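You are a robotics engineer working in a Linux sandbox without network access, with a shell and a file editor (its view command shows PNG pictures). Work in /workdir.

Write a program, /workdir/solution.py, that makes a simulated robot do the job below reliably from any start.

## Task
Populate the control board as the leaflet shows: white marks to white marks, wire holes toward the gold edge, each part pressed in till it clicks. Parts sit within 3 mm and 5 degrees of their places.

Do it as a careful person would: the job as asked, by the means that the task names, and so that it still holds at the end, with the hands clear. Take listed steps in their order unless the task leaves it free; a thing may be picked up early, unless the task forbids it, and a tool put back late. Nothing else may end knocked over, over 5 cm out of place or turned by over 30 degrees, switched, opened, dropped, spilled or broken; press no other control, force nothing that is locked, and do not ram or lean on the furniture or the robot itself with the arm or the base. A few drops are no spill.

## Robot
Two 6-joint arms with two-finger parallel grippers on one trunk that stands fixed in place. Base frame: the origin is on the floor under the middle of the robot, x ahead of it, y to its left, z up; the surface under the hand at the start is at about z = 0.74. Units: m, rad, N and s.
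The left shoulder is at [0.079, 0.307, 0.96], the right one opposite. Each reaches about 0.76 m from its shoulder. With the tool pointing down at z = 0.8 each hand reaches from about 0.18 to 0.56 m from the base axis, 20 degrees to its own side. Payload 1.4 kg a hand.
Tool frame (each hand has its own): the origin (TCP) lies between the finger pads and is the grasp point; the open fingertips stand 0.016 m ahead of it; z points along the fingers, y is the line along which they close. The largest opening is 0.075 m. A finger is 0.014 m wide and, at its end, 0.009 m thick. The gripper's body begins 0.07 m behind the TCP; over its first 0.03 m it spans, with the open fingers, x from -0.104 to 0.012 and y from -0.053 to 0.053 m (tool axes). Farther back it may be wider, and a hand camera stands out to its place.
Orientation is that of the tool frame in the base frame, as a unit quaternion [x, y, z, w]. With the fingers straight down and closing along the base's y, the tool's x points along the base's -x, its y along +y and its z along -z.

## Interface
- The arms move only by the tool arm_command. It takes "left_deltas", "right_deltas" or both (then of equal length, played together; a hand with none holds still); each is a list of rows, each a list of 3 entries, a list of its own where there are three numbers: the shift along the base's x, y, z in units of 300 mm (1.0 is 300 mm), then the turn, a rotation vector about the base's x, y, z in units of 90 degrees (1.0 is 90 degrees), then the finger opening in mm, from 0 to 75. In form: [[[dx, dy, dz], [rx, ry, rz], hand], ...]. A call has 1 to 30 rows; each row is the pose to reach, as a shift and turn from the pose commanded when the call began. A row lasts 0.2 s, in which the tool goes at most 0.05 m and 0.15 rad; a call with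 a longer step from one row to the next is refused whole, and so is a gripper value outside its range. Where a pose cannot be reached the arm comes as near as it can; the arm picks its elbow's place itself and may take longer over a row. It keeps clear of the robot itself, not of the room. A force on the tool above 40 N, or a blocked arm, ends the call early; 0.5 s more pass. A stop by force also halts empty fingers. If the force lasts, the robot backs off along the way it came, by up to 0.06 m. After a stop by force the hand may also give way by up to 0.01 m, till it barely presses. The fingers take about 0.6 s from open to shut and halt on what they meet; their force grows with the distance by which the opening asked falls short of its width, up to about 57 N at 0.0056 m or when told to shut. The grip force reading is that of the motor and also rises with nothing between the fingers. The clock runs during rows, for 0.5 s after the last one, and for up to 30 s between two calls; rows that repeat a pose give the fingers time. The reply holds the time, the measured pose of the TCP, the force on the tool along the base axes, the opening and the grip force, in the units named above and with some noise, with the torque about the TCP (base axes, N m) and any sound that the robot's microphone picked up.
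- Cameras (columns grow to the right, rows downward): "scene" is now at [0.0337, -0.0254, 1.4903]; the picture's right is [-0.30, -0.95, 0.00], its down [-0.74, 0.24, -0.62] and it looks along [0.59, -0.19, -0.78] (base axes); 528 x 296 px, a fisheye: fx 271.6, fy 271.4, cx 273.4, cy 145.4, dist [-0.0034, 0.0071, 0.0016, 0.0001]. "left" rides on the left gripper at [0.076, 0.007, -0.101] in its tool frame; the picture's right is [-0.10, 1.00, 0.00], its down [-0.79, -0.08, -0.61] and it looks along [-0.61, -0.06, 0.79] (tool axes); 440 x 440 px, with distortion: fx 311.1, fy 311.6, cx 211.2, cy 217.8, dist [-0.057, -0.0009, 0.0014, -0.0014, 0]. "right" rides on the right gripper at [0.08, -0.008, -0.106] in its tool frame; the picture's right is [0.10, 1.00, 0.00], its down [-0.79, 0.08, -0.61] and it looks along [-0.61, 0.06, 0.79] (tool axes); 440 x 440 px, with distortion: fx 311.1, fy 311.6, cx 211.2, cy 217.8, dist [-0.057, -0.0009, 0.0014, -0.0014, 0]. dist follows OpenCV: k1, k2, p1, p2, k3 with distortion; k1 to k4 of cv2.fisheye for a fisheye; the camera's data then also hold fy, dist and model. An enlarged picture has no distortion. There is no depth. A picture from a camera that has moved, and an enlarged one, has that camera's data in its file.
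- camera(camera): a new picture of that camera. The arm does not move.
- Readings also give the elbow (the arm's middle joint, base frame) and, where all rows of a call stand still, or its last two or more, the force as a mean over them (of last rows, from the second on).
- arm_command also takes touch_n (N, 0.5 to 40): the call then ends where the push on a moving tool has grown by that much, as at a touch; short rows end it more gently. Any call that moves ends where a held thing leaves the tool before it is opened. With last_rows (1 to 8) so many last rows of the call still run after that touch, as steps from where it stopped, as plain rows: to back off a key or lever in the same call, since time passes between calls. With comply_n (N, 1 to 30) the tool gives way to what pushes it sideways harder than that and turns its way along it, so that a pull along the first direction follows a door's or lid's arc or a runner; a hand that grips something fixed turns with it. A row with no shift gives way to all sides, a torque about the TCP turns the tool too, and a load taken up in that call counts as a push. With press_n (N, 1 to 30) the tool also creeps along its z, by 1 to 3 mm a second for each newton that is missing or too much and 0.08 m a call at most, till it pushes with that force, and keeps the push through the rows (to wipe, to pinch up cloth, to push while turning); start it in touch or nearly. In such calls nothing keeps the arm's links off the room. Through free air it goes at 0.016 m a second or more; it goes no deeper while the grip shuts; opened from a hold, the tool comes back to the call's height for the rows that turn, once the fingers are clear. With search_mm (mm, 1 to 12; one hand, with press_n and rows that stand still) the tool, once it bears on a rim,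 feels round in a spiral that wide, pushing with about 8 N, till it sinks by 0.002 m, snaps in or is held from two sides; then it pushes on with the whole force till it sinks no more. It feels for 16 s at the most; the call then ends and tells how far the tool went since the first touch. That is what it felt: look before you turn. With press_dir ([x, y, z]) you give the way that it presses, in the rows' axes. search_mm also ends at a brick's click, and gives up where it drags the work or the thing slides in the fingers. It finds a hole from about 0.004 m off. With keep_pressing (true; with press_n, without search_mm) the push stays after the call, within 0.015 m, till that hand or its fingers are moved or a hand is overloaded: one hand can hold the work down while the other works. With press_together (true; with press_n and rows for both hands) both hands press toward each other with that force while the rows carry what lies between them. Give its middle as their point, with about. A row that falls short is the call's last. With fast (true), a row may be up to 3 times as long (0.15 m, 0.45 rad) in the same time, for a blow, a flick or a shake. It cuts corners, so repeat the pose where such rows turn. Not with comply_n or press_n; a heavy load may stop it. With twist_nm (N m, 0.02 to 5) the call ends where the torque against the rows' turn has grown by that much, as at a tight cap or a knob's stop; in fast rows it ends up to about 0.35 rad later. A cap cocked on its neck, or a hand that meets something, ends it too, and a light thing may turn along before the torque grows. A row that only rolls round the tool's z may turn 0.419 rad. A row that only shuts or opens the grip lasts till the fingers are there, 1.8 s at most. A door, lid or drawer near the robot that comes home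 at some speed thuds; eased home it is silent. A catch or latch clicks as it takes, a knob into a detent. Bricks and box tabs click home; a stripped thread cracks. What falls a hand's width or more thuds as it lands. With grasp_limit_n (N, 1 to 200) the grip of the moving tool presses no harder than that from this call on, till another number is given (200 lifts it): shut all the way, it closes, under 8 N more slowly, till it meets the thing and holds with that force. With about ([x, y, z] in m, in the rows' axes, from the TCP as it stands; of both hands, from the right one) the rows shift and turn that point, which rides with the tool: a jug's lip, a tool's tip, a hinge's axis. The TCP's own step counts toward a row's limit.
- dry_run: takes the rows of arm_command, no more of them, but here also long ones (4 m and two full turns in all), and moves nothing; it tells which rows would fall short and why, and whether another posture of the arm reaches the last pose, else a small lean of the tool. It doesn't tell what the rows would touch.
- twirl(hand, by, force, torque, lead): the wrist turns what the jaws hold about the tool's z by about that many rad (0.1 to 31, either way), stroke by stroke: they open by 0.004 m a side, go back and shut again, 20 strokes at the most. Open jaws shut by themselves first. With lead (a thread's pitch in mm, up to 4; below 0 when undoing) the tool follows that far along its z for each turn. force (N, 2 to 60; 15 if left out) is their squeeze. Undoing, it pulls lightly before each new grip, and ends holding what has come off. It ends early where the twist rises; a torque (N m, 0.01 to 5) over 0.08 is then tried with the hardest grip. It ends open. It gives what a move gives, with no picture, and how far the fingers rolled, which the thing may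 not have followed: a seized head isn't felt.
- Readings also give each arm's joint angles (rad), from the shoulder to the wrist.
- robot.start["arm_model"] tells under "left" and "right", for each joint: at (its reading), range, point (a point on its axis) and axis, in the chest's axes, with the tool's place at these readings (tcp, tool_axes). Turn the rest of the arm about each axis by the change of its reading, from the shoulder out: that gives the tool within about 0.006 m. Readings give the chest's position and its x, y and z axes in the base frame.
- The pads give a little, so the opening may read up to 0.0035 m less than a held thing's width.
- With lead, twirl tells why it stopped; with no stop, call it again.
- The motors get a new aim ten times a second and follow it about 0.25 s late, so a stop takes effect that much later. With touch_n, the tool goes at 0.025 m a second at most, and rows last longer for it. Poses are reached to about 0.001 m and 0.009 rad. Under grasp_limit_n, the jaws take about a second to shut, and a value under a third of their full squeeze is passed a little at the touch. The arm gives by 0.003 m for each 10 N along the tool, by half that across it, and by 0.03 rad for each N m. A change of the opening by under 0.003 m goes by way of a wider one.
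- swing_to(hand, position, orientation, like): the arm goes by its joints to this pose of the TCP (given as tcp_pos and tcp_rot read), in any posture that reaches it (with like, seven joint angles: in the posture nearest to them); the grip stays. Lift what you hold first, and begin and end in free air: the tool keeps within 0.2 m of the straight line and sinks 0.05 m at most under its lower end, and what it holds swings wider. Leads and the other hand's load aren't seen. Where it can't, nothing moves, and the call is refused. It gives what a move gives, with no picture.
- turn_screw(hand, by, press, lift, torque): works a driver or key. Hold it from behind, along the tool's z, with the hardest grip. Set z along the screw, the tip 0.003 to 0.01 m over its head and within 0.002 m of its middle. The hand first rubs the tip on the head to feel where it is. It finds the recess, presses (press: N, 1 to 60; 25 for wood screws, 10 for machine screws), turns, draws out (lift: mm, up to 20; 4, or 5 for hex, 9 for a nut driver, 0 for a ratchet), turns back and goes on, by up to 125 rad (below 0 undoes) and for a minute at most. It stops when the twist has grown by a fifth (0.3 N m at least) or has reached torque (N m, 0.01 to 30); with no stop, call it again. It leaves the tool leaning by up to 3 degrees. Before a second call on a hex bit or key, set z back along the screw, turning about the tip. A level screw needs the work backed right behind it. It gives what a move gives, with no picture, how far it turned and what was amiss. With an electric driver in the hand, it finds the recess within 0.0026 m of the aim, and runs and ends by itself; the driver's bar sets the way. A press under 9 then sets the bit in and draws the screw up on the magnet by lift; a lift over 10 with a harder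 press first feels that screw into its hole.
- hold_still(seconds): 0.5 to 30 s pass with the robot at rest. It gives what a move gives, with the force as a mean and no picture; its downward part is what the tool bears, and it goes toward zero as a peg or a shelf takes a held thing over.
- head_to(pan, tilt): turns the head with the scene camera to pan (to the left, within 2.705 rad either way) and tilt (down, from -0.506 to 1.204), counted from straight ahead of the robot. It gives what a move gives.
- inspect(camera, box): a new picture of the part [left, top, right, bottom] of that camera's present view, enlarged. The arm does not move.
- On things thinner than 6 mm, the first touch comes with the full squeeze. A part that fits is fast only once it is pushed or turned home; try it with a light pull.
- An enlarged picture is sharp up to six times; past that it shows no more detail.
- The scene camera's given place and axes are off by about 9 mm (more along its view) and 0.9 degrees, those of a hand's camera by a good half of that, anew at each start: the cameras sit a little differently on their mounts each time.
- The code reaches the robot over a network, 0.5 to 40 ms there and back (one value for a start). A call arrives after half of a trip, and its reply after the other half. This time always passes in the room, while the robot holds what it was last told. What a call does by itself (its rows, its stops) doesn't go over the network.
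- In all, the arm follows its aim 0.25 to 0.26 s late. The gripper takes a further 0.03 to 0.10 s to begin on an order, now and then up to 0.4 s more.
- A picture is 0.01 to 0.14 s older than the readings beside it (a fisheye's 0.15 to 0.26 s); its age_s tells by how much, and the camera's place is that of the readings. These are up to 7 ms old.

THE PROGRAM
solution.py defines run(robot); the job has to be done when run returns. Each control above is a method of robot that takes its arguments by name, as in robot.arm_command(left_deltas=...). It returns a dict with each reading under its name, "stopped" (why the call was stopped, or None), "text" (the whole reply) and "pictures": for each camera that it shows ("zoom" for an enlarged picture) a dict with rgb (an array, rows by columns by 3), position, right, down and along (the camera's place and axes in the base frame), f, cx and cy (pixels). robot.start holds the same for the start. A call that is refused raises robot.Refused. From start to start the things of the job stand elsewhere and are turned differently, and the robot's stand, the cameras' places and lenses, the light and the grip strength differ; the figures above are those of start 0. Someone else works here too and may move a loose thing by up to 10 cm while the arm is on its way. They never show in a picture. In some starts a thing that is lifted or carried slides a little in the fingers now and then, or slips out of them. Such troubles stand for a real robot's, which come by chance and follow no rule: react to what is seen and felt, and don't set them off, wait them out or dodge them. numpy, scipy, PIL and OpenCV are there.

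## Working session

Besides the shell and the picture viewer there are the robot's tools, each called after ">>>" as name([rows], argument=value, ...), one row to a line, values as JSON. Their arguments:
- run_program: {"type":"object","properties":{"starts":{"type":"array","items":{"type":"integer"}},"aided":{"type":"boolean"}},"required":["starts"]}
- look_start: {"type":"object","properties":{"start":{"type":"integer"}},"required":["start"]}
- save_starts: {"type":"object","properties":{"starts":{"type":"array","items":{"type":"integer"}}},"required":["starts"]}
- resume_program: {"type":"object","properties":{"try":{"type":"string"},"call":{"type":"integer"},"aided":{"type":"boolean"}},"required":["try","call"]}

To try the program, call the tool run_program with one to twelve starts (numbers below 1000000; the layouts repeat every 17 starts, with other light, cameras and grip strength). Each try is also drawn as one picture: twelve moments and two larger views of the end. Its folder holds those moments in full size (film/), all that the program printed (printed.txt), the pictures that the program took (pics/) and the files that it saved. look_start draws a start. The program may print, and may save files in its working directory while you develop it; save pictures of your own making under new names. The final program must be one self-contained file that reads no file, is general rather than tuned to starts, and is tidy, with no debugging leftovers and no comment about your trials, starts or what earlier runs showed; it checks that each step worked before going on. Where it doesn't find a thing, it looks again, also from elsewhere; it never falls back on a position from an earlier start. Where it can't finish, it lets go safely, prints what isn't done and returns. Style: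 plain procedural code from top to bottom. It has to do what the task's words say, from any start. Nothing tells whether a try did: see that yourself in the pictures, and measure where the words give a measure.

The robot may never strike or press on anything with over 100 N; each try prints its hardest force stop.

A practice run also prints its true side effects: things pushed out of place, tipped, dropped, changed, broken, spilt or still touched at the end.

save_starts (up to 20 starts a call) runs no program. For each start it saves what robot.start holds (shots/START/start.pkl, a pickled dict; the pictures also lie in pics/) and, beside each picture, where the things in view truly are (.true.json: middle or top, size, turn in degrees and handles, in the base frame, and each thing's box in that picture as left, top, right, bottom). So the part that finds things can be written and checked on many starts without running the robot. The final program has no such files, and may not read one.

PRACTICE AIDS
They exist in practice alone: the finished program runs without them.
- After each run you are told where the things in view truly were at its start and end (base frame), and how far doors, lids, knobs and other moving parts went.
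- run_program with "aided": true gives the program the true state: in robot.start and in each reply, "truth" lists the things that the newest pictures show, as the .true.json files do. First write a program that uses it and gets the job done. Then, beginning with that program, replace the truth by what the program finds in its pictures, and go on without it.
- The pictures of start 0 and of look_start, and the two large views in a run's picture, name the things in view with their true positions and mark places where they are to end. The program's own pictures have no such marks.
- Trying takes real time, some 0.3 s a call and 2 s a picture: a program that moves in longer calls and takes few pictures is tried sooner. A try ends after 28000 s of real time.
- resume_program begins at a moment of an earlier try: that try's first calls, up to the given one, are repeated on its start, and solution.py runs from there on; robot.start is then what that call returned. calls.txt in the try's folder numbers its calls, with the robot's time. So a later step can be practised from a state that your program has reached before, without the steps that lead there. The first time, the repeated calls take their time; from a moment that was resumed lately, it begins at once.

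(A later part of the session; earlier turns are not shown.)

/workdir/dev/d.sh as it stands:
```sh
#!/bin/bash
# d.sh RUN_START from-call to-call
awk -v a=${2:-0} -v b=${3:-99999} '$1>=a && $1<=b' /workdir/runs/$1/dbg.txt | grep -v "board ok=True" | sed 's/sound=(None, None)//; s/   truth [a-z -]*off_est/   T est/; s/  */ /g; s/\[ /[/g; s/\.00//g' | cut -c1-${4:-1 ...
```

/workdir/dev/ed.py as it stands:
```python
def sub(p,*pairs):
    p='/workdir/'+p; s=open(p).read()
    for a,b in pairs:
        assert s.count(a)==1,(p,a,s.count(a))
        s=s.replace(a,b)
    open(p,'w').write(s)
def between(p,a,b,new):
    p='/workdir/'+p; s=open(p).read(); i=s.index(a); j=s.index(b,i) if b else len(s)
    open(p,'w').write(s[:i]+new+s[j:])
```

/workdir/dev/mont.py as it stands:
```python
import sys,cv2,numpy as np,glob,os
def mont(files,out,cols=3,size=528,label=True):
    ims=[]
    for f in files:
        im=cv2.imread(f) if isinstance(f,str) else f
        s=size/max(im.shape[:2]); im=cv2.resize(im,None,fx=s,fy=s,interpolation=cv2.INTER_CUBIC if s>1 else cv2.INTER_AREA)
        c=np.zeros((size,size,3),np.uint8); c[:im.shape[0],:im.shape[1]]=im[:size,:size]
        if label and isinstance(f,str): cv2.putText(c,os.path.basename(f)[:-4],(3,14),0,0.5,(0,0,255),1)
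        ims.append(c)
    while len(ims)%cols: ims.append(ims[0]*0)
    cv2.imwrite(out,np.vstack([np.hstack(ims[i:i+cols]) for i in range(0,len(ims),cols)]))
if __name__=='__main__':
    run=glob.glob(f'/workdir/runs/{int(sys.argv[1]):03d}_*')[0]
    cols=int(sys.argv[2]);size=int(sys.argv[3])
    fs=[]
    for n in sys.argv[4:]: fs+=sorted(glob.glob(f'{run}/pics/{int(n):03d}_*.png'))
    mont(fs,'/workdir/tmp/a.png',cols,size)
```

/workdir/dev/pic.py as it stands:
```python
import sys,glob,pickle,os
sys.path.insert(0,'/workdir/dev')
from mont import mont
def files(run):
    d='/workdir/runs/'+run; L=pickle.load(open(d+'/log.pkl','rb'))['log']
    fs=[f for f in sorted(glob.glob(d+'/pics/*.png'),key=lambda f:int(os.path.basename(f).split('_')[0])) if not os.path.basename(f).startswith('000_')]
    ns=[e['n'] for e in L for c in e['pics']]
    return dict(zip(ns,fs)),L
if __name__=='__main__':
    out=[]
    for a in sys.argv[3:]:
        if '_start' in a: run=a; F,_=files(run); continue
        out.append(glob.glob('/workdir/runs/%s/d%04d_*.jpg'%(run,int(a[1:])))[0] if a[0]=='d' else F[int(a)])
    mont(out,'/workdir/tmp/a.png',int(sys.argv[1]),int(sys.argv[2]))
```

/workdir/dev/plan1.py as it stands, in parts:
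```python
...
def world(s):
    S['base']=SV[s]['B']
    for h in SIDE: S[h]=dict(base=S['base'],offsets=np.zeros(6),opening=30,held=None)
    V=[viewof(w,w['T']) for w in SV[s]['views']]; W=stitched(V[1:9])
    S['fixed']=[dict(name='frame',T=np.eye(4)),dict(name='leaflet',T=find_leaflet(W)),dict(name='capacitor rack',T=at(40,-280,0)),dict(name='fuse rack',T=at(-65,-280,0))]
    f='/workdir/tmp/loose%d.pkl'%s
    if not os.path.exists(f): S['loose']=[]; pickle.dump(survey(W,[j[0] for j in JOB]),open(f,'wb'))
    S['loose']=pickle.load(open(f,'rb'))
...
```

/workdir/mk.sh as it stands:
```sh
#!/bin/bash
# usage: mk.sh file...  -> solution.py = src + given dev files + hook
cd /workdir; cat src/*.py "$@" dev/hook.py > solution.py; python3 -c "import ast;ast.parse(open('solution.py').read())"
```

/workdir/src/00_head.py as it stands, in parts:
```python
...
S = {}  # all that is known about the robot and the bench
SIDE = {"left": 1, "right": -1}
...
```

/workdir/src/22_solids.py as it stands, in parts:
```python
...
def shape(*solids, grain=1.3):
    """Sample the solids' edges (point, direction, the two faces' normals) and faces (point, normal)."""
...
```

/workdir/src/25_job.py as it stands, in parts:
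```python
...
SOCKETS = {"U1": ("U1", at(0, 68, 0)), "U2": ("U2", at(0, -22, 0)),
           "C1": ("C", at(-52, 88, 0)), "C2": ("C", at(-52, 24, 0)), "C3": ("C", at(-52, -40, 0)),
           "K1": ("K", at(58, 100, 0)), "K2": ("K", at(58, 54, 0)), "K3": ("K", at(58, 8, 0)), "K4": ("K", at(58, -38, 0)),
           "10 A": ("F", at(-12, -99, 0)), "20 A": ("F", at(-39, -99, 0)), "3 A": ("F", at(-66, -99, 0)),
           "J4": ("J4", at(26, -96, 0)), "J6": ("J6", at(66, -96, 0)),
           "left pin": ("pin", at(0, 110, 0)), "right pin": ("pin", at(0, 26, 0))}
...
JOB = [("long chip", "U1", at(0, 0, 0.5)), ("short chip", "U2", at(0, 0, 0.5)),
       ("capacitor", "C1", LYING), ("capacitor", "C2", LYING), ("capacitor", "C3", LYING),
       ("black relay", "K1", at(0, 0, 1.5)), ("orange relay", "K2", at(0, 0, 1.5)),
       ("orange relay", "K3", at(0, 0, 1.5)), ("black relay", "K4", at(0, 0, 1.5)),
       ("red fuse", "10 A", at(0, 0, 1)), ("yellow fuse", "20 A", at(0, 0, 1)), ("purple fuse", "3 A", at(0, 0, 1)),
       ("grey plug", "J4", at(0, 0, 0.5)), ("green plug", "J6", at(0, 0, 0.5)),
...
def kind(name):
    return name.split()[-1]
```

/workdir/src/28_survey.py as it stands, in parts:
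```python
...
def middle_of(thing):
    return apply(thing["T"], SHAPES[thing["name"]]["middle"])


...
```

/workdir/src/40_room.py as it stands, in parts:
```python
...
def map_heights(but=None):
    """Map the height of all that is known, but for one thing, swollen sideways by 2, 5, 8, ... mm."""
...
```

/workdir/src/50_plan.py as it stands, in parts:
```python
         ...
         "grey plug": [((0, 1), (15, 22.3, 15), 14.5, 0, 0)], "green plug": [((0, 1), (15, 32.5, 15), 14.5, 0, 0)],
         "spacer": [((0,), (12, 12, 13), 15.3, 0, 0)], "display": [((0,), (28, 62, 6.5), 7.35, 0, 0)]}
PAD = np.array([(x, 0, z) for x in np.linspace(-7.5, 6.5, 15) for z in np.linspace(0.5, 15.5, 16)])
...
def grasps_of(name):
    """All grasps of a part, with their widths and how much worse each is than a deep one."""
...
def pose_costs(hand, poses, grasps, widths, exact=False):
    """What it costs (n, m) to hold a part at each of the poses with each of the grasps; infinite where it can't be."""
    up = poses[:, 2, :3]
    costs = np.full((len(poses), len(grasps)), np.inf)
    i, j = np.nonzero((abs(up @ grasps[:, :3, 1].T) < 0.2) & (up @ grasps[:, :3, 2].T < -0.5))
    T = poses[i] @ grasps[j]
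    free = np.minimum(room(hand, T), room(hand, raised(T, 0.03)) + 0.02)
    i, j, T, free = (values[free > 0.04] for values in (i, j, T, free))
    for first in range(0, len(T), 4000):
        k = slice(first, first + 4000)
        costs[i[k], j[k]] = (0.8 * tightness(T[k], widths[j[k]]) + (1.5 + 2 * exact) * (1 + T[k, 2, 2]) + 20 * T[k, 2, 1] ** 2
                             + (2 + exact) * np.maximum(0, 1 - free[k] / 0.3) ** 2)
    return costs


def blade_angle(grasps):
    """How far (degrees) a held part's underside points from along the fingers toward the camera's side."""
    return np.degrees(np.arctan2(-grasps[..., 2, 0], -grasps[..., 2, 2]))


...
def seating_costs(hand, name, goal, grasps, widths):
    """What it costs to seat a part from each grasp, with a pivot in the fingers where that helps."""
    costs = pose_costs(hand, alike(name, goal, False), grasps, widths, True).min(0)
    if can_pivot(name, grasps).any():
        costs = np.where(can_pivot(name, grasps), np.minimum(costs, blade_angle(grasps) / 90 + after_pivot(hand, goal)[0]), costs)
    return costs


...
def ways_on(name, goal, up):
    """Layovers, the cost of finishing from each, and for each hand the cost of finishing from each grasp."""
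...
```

```bash
cd /workdir && ./mk.sh && (OMP_NUM_THREADS=1 timeout 560 python3 dev/plan1.py 0 1 2 3 4 5 6 7 8 > tmp/p1a.txt 2>&1 &) ; OMP_NUM_THREADS=1 timeout 560 python3 dev/plan1.py 9 10 11 12 13 14 15 16 > tmp/p1b.txt 2>&1; sleep 20; cat tmp/p1a.txt tmp/p1b.txt
```

```text
0 23s C1:r35/w18/3.9* C2:r40/w18/2.8 C3:r35/w18/3.9* 10A:r-0/w20/5.0* 3A:r5/w19/4.0*
1 12s C1:r35/w18/3.9* C2:r35/w18/3.9* C3:r35/w18/3.9* 10A:r-40/w19/4.7* 3A:r-0/w19/3.9*
2 11s C1:r35/w18/3.9* C2:r40/w18/3.6 C3:r35/w18/3.9* K3:l-50/w21/2.1 3A:l-30/w19/4.3*
3 15s C1:r35/w18/3.9* C2:r40/w18/3.6 C3:r35/w18/3.9* 20A:r-0/w19/3.9* 3A:r-0/w19/3.9* J6:r-30/w32/3.9*
4 11s C1:r35/w18/3.9* C2:r35/w18/3.9* C3:r35/w18/3.9* 3A:r-35/w20/5.5* right pin:NONE
5 13s U2:l10/w16/3.4* C1:r35/w18/3.9* C2:r35/w18/3.9* C3:r35/w18/3.9* 10A:r-25/w19/4.3* J4:r-25/w15/3.7*
6 20s C1:r35/w18/3.9* C2:r40/w18/3.6 C3:r35/w18/3.9* 10A:l10/w19/4.0* 20A:r-50/w26/8.8* 3 A:NONE
7 13s C1:r35/w18/3.9* C2:r40/w18/2.8 C3:r35/w18/3.9* 10A:r-30/w19/4.3* 20A:r-15/w19/3.2 3A:r-25/w19/4.2*
8 16s C1:r35/w18/3.9* C2:r35/w18/3.9* C3:r35/w18/3.8 10A:r-25/w20/5.4* 20A:r-30/w19/4.4* 3A:l-40/w20/5.6* J6:r-50/w15/2.3
9 22s C1:r35/w18/3.9* C2:r40/w18/2.8 C3:r35/w18/3.9* K4:l-45/w21/3.5 10A:r-35/w19/4.5* 20A:r10/w19/2.8 J4:r-30/w22/3.8* right pin:NONE
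10 6s C1:r35/w18/3.9* C2:r40/w18/2.8 C3:r35/w18/3.9* 10A:r-15/w19/2.1
11 5s C1:r35/w18/3.9* C2:r35/w18/3.9* C3:r35/w18/3.9*
12 10s C1:r35/w18/3.9* C2:r40/w18/3.5 C3:r35/w18/3.9* 20A:r-5/w19/4.0*
13 17s C1:r35/w18/3.9* C2:r40/w18/2.8 C3:r35/w18/3.9* 10A:r-25/w20/5.2* 20A:l-0/w19/4.8* 3A:l-25/w19/4.3*
14 18s U2:l0/w16/3.5* C1:r35/w18/3.9* C2:r35/w18/3.9* C3:r35/w18/3.9* 10A:r-0/w19/3.9* 20A:r-40/w19/4.8*
15 20s U2:l-45/w16/2.6 C1:r35/w18/3.9* C2:r40/w18/2.8 C3:r35/w18/3.9* 10A:r-15/w19/4.0* 20A:r-30/w20/5.3* 3A:r-25/w20/5.2* J6:r-45/w32/4.3*
16 20s U2:l-5/w16/3.6* C1:r35/w18/3.9* C2:r40/w18/2.8 C3:r35/w18/3.9* 10A:r-40/w19/4.6* 20A:l-40/w19/4.7* 3A:r-20/w19/4.1* J6:r-30/w32/3.9*
```

```bash
cd /workdir && K="spacer display" OMP_NUM_THREADS=1 timeout 560 python3 dev/plan2.py 4 9; cat > tmp/q.py <<'E'
exec(open("/workdir/dev/plan1.py").read().split("\nif __name__")[0])
for s in (4,9):
    world(s)
    for t in S['loose']:
        if t['name'] in('spacer','display'): print(s,t['name'],np.round(middle_of(t)*1e3),np.round(np.degrees(np.arctan2(t['T'][1,0],t['T'][0,0]))))
E
python3 tmp/q.py
```

```text
layout 4 base [-0.44  -0.07  -0.756]
left pin [ 108. -185.] l pick 35..55 | seat -45..55 | both 1.3
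left pin [ 108. -185.] r pick -40..55 | seat 30..55 | both 1.0
left pin [-43. 244.] l pick -40..60 | seat -50..55 | both 0.0
left pin [-43. 244.] r pick 50..60 | seat 30..55 | both 3.1
right pin [-43. 244.] l pick -40..60 | seat -30..55 | both 0.0
right pin [-43. 244.] r pick 50..60 | seat -20..-5 20..55 | both 3.4
right pin [184.  93.] l pick - | seat -55..55 | both inf
right pin [184.  93.] r pick - | seat 30..55 | both inf
layout 9 base [-0.49   0.03  -0.756]
left pin [ 27. 178.] l pick -40..55 | seat -50..55 | both 0.0
left pin [ 27. 178.] r pick 35..55 | seat -25..-20 25..55 | both 1.2
left pin [ 92. 184.] l pick -40..0 15..55 | seat -40..55 | both 0.3
left pin [ 92. 184.] r pick - | seat -25..-20 25..55 | both inf
right pin [ 92. 184.] l pick -40..0 15..55 | seat -30..-30 -20..5 15..55 | both 0.3
right pin [ 92. 184.] r pick - | seat -30..55 | both inf
right pin [139. 275.] l pick - | seat -55..-5 5..55 | both inf
right pin [139. 275.] r pick - | seat 20..55 | both inf
4 display [184.  93. -11.] 145.0
4 spacer [ 108. -185.   -2.] -1.0
4 spacer [-43. 244.  -2.] 1.0
9 display [139. 275. -11.] 6.0
9 spacer [ 27. 178.  -2.] -0.0
9 spacer [ 92. 184.  -2.] -0.0
```

```bash
cd /workdir && python3 - <<'E'
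exec(open('dev/ed.py').read())
sub('src/50_plan.py',
 ('"display": [((0,), (28, 62, 6.5), 7.35, 0, 0)]}','"display": [((0, 1), (28, 62, 6.5), 7.35, 0, 0)]}'),
 ('''    """What it costs (n, m) to hold a part at each of the poses with each of the grasps; infinite where it can't be."""
''','''    """What it costs (n, m) to hold a part at each of the poses with each of the grasps; infinite where it can't be.

    With exact the part is to be seated: the display can't be held by its ends then, as the spacers' pegs stand there.
    """
'''),
 ("(up @ grasps[:, :3, 2].T < -0.5))","(up @ grasps[:, :3, 2].T < -0.5) & ~(exact & (widths > 0.05)))"))
E
./mk.sh; OMP_NUM_THREADS=1 timeout 560 python3 dev/plan1.py 4 9 0 5 12
```

```text
4 18s C1:r35/w18/3.9* C2:r35/w18/3.9* C3:r35/w18/3.9* 3A:r-35/w20/5.5* rightpin:l-30/w62/3.8*
9 13s C1:r35/w18/3.9* C2:r40/w18/2.8 C3:r35/w18/3.9* K4:l-45/w21/3.5 10A:r-35/w19/4.5* 20A:r10/w19/2.8 J4:r-30/w22/3.8* rightpin:l-25/w62/3.9*
0 16s C1:r35/w18/3.9* C2:r40/w18/2.8 C3:r35/w18/3.9* 10A:r-0/w20/5.0* 3A:r5/w19/4.0*
5 17s U2:l10/w16/3.4* C1:r35/w18/3.9* C2:r35/w18/3.9* C3:r35/w18/3.9* 10A:r-25/w19/4.3* J4:r-25/w15/3.7*
12 13s C1:r35/w18/3.9* C2:r40/w18/3.5 C3:r35/w18/3.9* 20A:r-5/w19/4.0*
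```

>>> run_program(starts=[7,10,0,13], aided=true)

```text
start 7: the program ran to its end; ended at 166 s after 81 calls; force stops 0; side effects: cb fuse0 is still touched; picture: runs/022_start7/film.png
truly, at the start (base frame, m): long chip middle [0.458, 0.326, 0.745], turned -180.0 degrees; short chip middle [0.536, 0.28, 0.745], turned 95.0 degrees; round blue capacitor middle [0.48, -0.26, 0.767], turned -144.0 degrees; round blue capacitor middle [0.48, -0.31, 0.767], turned -144.0 degrees; round blue capacitor middle [0.48, -0.36, 0.767], turned -144.0 degrees; orange plug-in relay middle [0.323, 0.016, 0.755], turned -62.0 degrees; orange plug-in relay middle [0.634, -0.124, 0.755], turned 95.0 degrees; black plug-in relay middle [0.392, 0.227, 0.755], turned -178.0 degrees; yellow plug-in fuse middle [0.429, -0.23, 0.743], turned 110.0 degrees; purple plug-in fuse middle [0.574, -0.1, 0.743], turned 107.0 degrees; green terminal plug middle [0.576, -0.337, 0.751], turned -158.0 degrees; display module middle [0.601, 0.038, 0.745], turned -68.0 degrees; control board middle [0.44, -0.03, 0.763], turned -90.0 degrees
truly, at the end (base frame, m): long chip middle [0.458, 0.326, 0.745], turned -180.0 degrees; short chip middle [0.536, 0.28, 0.745], turned 95.0 degrees; round blue capacitor middle [0.48, -0.26, 0.767], turned -144.0 degrees; round blue capacitor middle [0.48, -0.31, 0.767], turned -144.0 degrees; round blue capacitor middle [0.48, -0.36, 0.767], turned -144.0 degrees; black plug-in relay middle [0.448, 0.183, 0.755], turned 3.0 degrees; orange plug-in relay middle [0.323, 0.016, 0.755], turned -62.0 degrees; orange plug-in relay middle [0.634, -0.124, 0.755], turned 95.0 degrees; black plug-in relay middle [0.392, 0.227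, 0.755], turned -178.0 degrees; red plug-in fuse middle [0.423, -0.447, 0.755], turned 0.0 degrees; yellow plug-in fuse middle [0.429, -0.23, 0.743], turned 110.0 degrees; purple plug-in fuse middle [0.574, -0.1, 0.743], turned 107.0 degrees; green terminal plug middle [0.576, -0.337, 0.751], turned -158.0 degrees; display module middle [0.601, 0.038, 0.745], turned -68.0 degrees; control board middle [0.44, -0.03, 0.763], turned -90.0 degrees
Not done: red fuse

start 10: the program ran to its end; ended at 163 s after 92 calls; force stops 0; side effects: cb fuse0 is still touched; picture: runs/022_start10/film.png
truly, at the start (base frame, m): long chip middle [0.42, 0.369, 0.745], turned 167.0 degrees; short chip middle [0.358, 0.446, 0.745], turned -83.0 degrees; round blue capacitor middle [0.48, -0.16, 0.767], turned -144.0 degrees; round blue capacitor middle [0.48, -0.21, 0.767], turned -144.0 degrees; round blue capacitor middle [0.48, -0.26, 0.767], turned -144.0 degrees; black plug-in relay middle [0.543, 0.367, 0.755], turned 35.0 degrees; orange plug-in relay middle [0.32, 0.144, 0.755], turned 29.0 degrees; orange plug-in relay middle [0.574, 0.068, 0.755], turned -37.0 degrees; black plug-in relay middle [0.46, 0.311, 0.755], turned 154.0 degrees; red plug-in fuse middle [0.338, -0.246, 0.743], turned 157.0 degrees; yellow plug-in fuse middle [0.544, -0.166, 0.743], turned 15.0 degrees; green terminal plug middle [0.343, -0.317, 0.751], turned 101.0 degrees; white spacer middle [0.553, -0.086, 0.754], turned -7.0 degrees; white spacer middle [0.59, -0.046, 0.754], turned -18.0 degrees; display module middle [0.575, 0.214, 0.745], turned 61.0 degrees
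truly, at the end (base frame, m): long chip middle [0.42, 0.369, 0.745], turned 167.0 degrees; short chip middle [0.358, 0.446, 0.745], turned -83.0 degrees; black plug-in relay middle [0.543, 0.367, 0.755], turned 35.0 degrees; orange plug-in relay middle [0.32, 0.144, 0.755], turned 29.0 degrees; orange plug-in relay middle [0.574, 0.068, 0.755], turned -37.0 degrees; black plug-in relay middle [0.46, 0.311, 0.755], turned 154.0 degrees; red plug-in fuse middle [0.512, -0.025, 0.788], turned 90.0 degrees; yellow plug-in fuse middle [0.544, -0.166, 0.743], turned 15.0 degrees; green terminal plug middle [0.343, -0.317, 0.751], turned 101.0 degrees; grey terminal plug middle [0.648, -0.077, 0.751], turned -85.0 degrees; white spacer middle [0.553, -0.086, 0.754], turned -7.0 degrees; white spacer middle [0.59, -0.046, 0.754], turned -18.0 degrees; display module middle [0.575, 0.214, 0.745], turned 61.0 degrees; control board middle [0.44, 0.07, 0.763], turned -90.0 degrees; leaflet middle [0.795, 0.022, 0.873], turned -95.0 degrees
Not done: red fuse

start 0: the program ran to its end; ended at 167 s after 82 calls; force stops 0; side effects: cb fuse0 is still touched; picture: runs/022_start0/film.png
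truly, at the start (base frame, m): long chip middle [0.458, 0.138, 0.745], turned -133.0 degrees; short chip middle [0.516, 0.279, 0.745], turned 51.0 degrees; round blue capacitor middle [0.43, -0.26, 0.767], turned -144.0 degrees; round blue capacitor middle [0.43, -0.31, 0.767], turned -144.0 degrees; round blue capacitor middle [0.43, -0.36, 0.767], turned -144.0 degrees; black plug-in relay middle [0.598, 0.236, 0.755], turned 19.0 degrees; orange plug-in relay middle [0.397, 0.422, 0.755], turned -130.0 degrees; orange plug-in relay middle [0.551, 0.113, 0.755], turned -134.0 degrees; black plug-in relay middle [0.273, 0.051, 0.755], turned -54.0 degrees; red plug-in fuse middle [0.354, -0.254, 0.743], turned -169.0 degrees; yellow plug-in fuse middle [0.279, -0.006, 0.743], turned -101.0 degrees; purple plug-in fuse middle [0.277, -0.253, 0.743], turned -62.0 degrees; green terminal plug middle [0.371, -0.435, 0.751], turned -12.0 degrees; grey terminal plug middle [0.556, -0.238, 0.751], turned -143.0 degrees; white spacer middle [0.35, -0.214, 0.754], turned -135.0 degrees; display module middle [0.421, 0.218, 0.745], turned 164.0 degrees
truly, at the end (base frame, m): long chip middle [0.458, 0.138, 0.745], turned -133.0 degrees; short chip middle [0.516, 0.279, 0.745], turned 51.0 degrees; round blue capacitor middle [0.43, -0.26, 0.767], turned -144.0 degrees; round blue capacitor middle [0.43, -0.31, 0.767], turned -144.0 degrees; round blue capacitor middle [0.43, -0.36, 0.767], turned -144.0 degrees; black plug-in relay middle [0.598, 0.236, 0.755], turned 19.0 degrees; orange plug-in relay middle [0.397, 0.422, 0.755], turned -130.0 degrees; orange plug-in relay middle [0.551, 0.113, 0.755], turned -134.0 degrees; black plug-in relay middle [0.273,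 0.051, 0.755], turned -54.0 degrees; red plug-in fuse middle [0.451, -0.466, 0.755], turned 150.0 degrees; green terminal plug middle [0.371, -0.435, 0.751], turned -12.0 degrees; grey terminal plug middle [0.556, -0.238, 0.751], turned -143.0 degrees; display module middle [0.421, 0.218, 0.745], turned 164.0 degrees; control board middle [0.39, -0.03, 0.763], turned -90.0 degrees
Not done: red fuse

start 13: the program ran to its end; ended at 149 s after 71 calls; force stops 0; side effects: cb fuse0 is still touched; picture: runs/022_start13/film.png
truly, at the start (base frame, m): long chip middle [0.323, 0.312, 0.745], turned 54.0 degrees; short chip middle [0.313, 0.431, 0.745], turned 53.0 degrees; round blue capacitor middle [0.43, -0.11, 0.767], turned -144.0 degrees; round blue capacitor middle [0.43, -0.16, 0.767], turned -144.0 degrees; round blue capacitor middle [0.43, -0.21, 0.767], turned -144.0 degrees; black plug-in relay middle [0.455, 0.488, 0.755], turned 19.0 degrees; orange plug-in relay middle [0.572, 0.291, 0.755], turned -82.0 degrees; orange plug-in relay middle [0.562, 0.175, 0.755], turned 151.0 degrees; black plug-in relay middle [0.271, 0.298, 0.755], turned -73.0 degrees; red plug-in fuse middle [0.605, -0.178, 0.743], turned 22.0 degrees; yellow plug-in fuse middle [0.505, 0.144, 0.743], turned -115.0 degrees; purple plug-in fuse middle [0.588, 0.065, 0.743], turned -110.0 degrees; green terminal plug middle [0.488, -0.053, 0.751], turned -1.0 degrees; grey terminal plug middle [0.373, -0.126, 0.751], turned -108.0 degrees; white spacer middle [0.566, 0.111, 0.754], turned -15.0 degrees; white spacer middle [0.255, -0.011, 0.754], turned 147.0 degrees
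truly, at the end (base frame, m): long chip middle [0.323, 0.312, 0.745], turned 54.0 degrees; short chip middle [0.313, 0.431, 0.745], turned 53.0 degrees; round blue capacitor middle [0.43, -0.11, 0.767], turned -144.0 degrees; round blue capacitor middle [0.43, -0.16, 0.767], turned -144.0 degrees; round blue capacitor middle [0.43, -0.21, 0.767], turned -144.0 degrees; black plug-in relay middle [0.455, 0.488, 0.755], turned 19.0 degrees; orange plug-in relay middle [0.572, 0.291, 0.755], turned -82.0 degrees; orange plug-in relay middle [0.562, 0.175, 0.755], turned 151.0 degrees; black plug-in relay middle [0.271, 0.298, 0.755], turned -73.0 degrees; red plug-in fuse middle [0.607, -0.173, 0.757], turned 20.0 degrees; yellow plug-in fuse middle [0.505, 0.144, 0.743], turned -115.0 degrees; purple plug-in fuse middle [0.588, 0.065, 0.743], turned -110.0 degrees; grey terminal plug middle [0.373, -0.126, 0.751], turned -108.0 degrees; white spacer middle [0.566, 0.111, 0.754], turned -15.0 degrees; white spacer middle [0.255, -0.011, 0.754], turned 147.0 degrees; display module middle [0.44, 0.367, 0.745], turned -12.0 degrees
Not done: red fuse
```

```bash
cd /workdir && for s in 7 10 0 13; do echo "--- $s"; dev/d.sh 022_start$s 55 200 220; done
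```

```text
--- 7
59 learnt right n=10 fit=[-6.2 2.8 4.4 -7.9 -38.3 -4.1 -5.9 -16.7 -0.1 4.1 -0.9 -2.7 -2.6 -10.5 -5.8 2.8 -3.5 -2.2]
59 ===== long chip
59 ===== short chip
59 ===== capacitor
59 ===== capacitor
59 ===== capacitor
59 ===== black relay
59 ===== orange relay
59 ===== orange relay
59 ===== black relay
59 ===== red fuse
60 choice right cost=4.32 tilt=-30.01 width=19 at=[186.6 -193.4 -13. ]
63 seen red fuse score=0.85 shift=[1.7 0.3 1.2] yaw=-0.68
65 down miss=[-2.9 0.2 2.1 -1.2 0.6 1.5] height=0.60 spare=10
66 shut gap=17.70 width=19
69 layover cost=4.12 at=[-20. -410. -13.] lean=0
71 set down miss=[-4.9 -4.8 0.1 0.8 -0.4 1. ]
74 choice right cost=0.92 tilt=25 width=19 at=[-20. -420. -13.]
77 seen red fuse score=0.92 shift=[1.2 2.1 0. ] yaw=0.24
79 down miss=[2.1 1.9 2.5 -1.1 0.9 0.8] height=0.60 spare=10
80 shut gap=17.40 width=19
--- 10
59 learnt right n=10 fit=[-2.8 8.1 4.2 -5.4 -38. 6.9 7.2 -9.4 0.4 -2. 0.2 7.1 -1.7 -10.8 -3.4 0.1 -15.3 -0.6]
59 ===== long chip
59 ===== short chip
59 ===== capacitor
59 ===== capacitor
59 ===== capacitor
59 ===== black relay
59 ===== orange relay
59 ===== orange relay
59 ===== black relay
59 ===== red fuse
60 choice right cost=2.11 tilt=-15.01 width=19 at=[-103.1 -317.2 -13. ]
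64 seen red fuse score=0.88 shift=[-1.7 0.3 -0.7] yaw=0.22
66 down miss=[-1.9 10.8 -1.9 -3.3 -0.9 0. ] height=0.61 spare=6
67 shut gap=17.50 width=19
69 grasp score=0.75 change=[0.9 23.2 -2. -0.1 -0.2 1.1]
69 pivot start=106.33 end=10 hinge=[1.8 0. 13.7] reach=12.92 ok=True
75 wipe miss=[-1.1 -2.1 -0.7 0.6 1. 0.6] felt=[1.5 1.5 -2. ] grip=7.60
76 T est=[0.5 0.2 -1.1] off_goal=[94. 4. 0.] yaw=90 tilt=55
77 wipe miss=[-1.6 -3.8 -2.1 1.4 -1.1 0.7] felt=[1.8 1.7 -1.3] grip=7.50
78 T est=[1.7 0.3 -0.2] off_goal=[93. 2. 3.] yaw=90 tilt=55
79 wipe miss=[-1.9 3.1 4.4 -2.2 0.9 -1.2] felt=[1.5 2.3 -0.4] grip=7.70
80 wipe miss=[4.2 -2.7 -4.2 1.5 -0.2 1. ] felt=[0.1 -0.3 -0.8] grip=7.60
81 T est=[0.1 2.3 -0.5] off_goal=[88. 5. 4.] yaw=90 tilt=55
82 wipe miss=[1. 5. 0.2 -2. -0.7 -1.3] felt=[3.1 1.9 -0.6] grip=7.90
83 wipe miss=[0. -2.2 0.1 0.8 0.6 1. ] felt=[-0.7 -1.4 0.9] grip=7.80
84 T est=[0.9 0.5 -0.7] off_goal=[85. 4. 4.] yaw=90 tilt=55
85 wipe miss=[5.1 -2.4 -3. 0.7 1.1 0.2] felt=[2.7 1.3 -1.6] grip=7.60
86 T est=[0.7 0.1 -1.8] off_goal=[82. 4. 2.] yaw=90 tilt=55
87 wipe miss=[2. 1.4 -1. -0. -1.1 0.1] felt=[1.2 1.2 -1.2] grip=7.30
88 T est=[1. 0.2 -1.7] off_goal=[78. 2. 2.] yaw=90 tilt=55
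92 grasp score=0.58 change=[-21.7 143.7 -12. 5.9 -0.1 -9.8]
92 pivoted angle=18.24
--- 0
58 learnt right n=10 fit=[-0.7 18.2 2.7 -57.7 -4.8 15.2 -1.4 5.5 1. 0.1 -0.4 0.3 -0.1 -20.1 -2.1 -8.1 1.9 1.5]
58 ===== long chip
58 ===== short chip
58 ===== capacitor
58 ===== capacitor
58 ===== capacitor
58 ===== black relay
58 ===== orange relay
58 ===== orange relay
58 ===== black relay
58 ===== red fuse
59 choice right cost=4.96 tilt=-10 width=20 at=[-35.7 -225. -13. ]
62 seen red fuse score=0.89 shift=[-0.2 -0.5 0.6] yaw=0.08
64 down miss=[-2.4 -1.4 4.2 0.3 -0.1 0.3] height=0.60 spare=10
65 shut gap=18.70 width=20
67 layover cost=3.94 at=[55. -448.7 -13. ] lean=0
69 set down miss=[5. 4.3 -1.9 -2. -0.3 1.6]
72 choice right cost=0.92 tilt=25 width=19 at=[60. -440. -13.]
75 seen red fuse score=0.91 shift=[-0.4 1.8 0.9] yaw=-0.45
80 down miss=[-14.7 3.4 4.7 -0.2 -1.6 1. ] height=0.60 spare=10
81 shut gap=17.90 width=19
--- 13
60 learnt right n=10 fit=[-0.5 9.9 -4.5 6.7 -3.3 -46.7 10.4 2.3 -2.8 -6.2 1. 7.3 -3.9 -15.1 1.8 11.2 5.3 -4.1]
60 ===== long chip
60 ===== short chip
60 ===== capacitor
60 ===== capacitor
60 ===== capacitor
60 ===== black relay
60 ===== orange relay
60 ===== orange relay
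60 ===== black relay
60 ===== red fuse
61 choice right cost=5.20 tilt=-25 width=20 at=[214.6 -298.2 -13. ]
65 seen red fuse score=0.86 shift=[2.7 6.6 1.2] yaw=0.61
68 down miss=[-5.1 13.7 1.9 -3.1 0.2 2.2] height=0.60 spare=10
69 shut gap=18.50 width=20
```

```bash
cd /workdir && cat > dev/plan5.py <<'E'
exec(open("/workdir/dev/plan1.py").read().split("\nif __name__")[0])
def can_pivot(name,g): return np.zeros(g.shape[:-2],bool)
for s in map(int,sys.argv[1:]):
    world(s); out='%d %s'%(s,np.round(S['base'][:2,3],2))
    for name,sock,seat in JOB:
        goal=SOCKETS[sock][1]@seat
        ths=[t for t in S['loose'] if t['name']==name]; th=ths[0]
        if kind(name)=='fuse':
            grasps,widths,flaws=grasps_of(name); map_heights(th)
            ang=np.round(blade_angle(grasps)).astype(int); ok=(widths==0.019)&(flaws<0.1)
            def rng(c):
                a=ang[np.isfinite(c)&ok]
                if not len(a): return '-'
                a=np.unique(a); cuts=np.flatnonzero(np.diff(a)>6)
                return ','.join('%d..%d'%(x[0],x[-1]) for x in np.split(a,cuts+1))
            out+=' | '+sock.replace(' ','')
            for h in SIDE: out+=' %s %s'%(h[0],rng(seating_costs(h,name,goal,grasps,widths)))
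            stops,rest,on=ways_on(name,goal,th['T'][2,:3]); out+=' rest %.1f'%rest.min()
        S['loose']=[t for t in S['loose'] if t is not th]; S['fixed'].append(dict(name=name,T=goal))
    print(out,flush=True)
E
(OMP_NUM_THREADS=1 timeout 560 python3 dev/plan5.py 0 1 2 3 4 5 6 7 8 > tmp/p1a.txt 2>&1 &) ; OMP_NUM_THREADS=1 timeout 560 python3 dev/plan5.py 9 10 11 12 13 14 15 16 > tmp/p1b.txt 2>&1; sleep 15; cat tmp/p1a.txt tmp/p1b.txt; python3 dev/pic.py 4 440 022_start10 76 78 81 84 86 88 d69 d92
```

```text
0 [-0.39  0.03] | 10A l 15..55 r -25..55 rest inf | 20A l -35..-20,10..55 r 5..55 rest inf | 3A l -35..-5,5..25 r 5..25 rest 7.8
1 [-0.44 -0.07] | 10A l 5..55 r -5..55 rest inf | 20A l 5..55 r 5..55 rest inf | 3A l 5..55 r 5..55 rest inf
2 [-0.39 -0.02] | 10A l 0..55 r -20..55 rest inf | 20A l 5..55 r 5..55 rest inf | 3A l -35..-20,5..25 r 5..25 rest 6.2
3 [-0.44 -0.02] | 10A l 15..55 r -10..55 rest inf | 20A l 10..55 r 5..55 rest inf | 3A l 5..55 r 5..55 rest inf
4 [-0.44 -0.07] | 10A l 5..55 r -5..55 rest inf | 20A l 5..55 r 5..55 rest inf | 3A l 5..55 r 5..55 rest inf
5 [-0.39 -0.07] | 10A l -10..55 r -15..55 rest inf | 20A l 5..55 r 5..55 rest inf | 3A l -35..-35,5..25 r 5..25 rest 7.6
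6 [-0.34 -0.12] | 10A l -25..30 r -20..30 rest inf | 20A l 5..20 r -25..-20,5..20 rest inf | 3A l 5..15 r 5..15 rest inf
7 [-0.44  0.03] | 10A l 25..55 r -15..55 rest inf | 20A l 20..55 r 5..55 rest inf | 3A l 15..55 r 5..55 rest 8.3
8 [-0.49 -0.12] | 10A l 5..55 r 15..55 rest inf | 20A l 5..55 r 5..55 rest inf | 3A l 5..55 r 5..55 rest inf
9 [-0.49  0.03] | 10A l 35..55 r -5..55 rest inf | 20A l 30..55 r 5..55 rest inf | 3A l 25..55 r 5..55 rest inf
10 [-0.44 -0.07] | 10A l 5..55 r -5..55 rest inf | 20A l 5..55 r 5..55 rest inf | 3A l 5..55 r 5..55 rest inf
11 [-0.34 -0.02] | 10A l -35..-20,-10..30 r -30..30 rest inf | 20A l -25..-10,5..20 r 5..20 rest inf | 3A l 0..15 r 5..15 rest inf
12 [-0.34  0.08] | 10A l -35..-5,25..30 r -30..30 rest inf | 20A l -25..0,20..20 r 5..20 rest inf | 3A l 0..5,15..15 r 5..15 rest inf
13 [-0.39 -0.12] | 10A l -15..55 r -10..55 rest inf | 20A l 5..55 r 5..55 rest inf | 3A l 5..25 r 5..25 rest inf
14 [-0.39  0.08] | 10A l -35..-25,35..55 r -25..55 rest inf | 20A l -35..-10,30..55 r 5..45 rest inf | 3A l -35..-5,25..25 r 5..25 rest 6.3
15 [-0.44  0.03] | 10A l 25..55 r -15..55 rest inf | 20A l 20..55 r 5..55 rest inf | 3A l 15..55 r 5..55 rest 8.3
16 [-0.44  0.03] | 10A l 25..55 r -15..55 rest inf | 20A l 20..55 r 5..55 rest inf | 3A l 15..55 r 5..55 rest 8.3
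```

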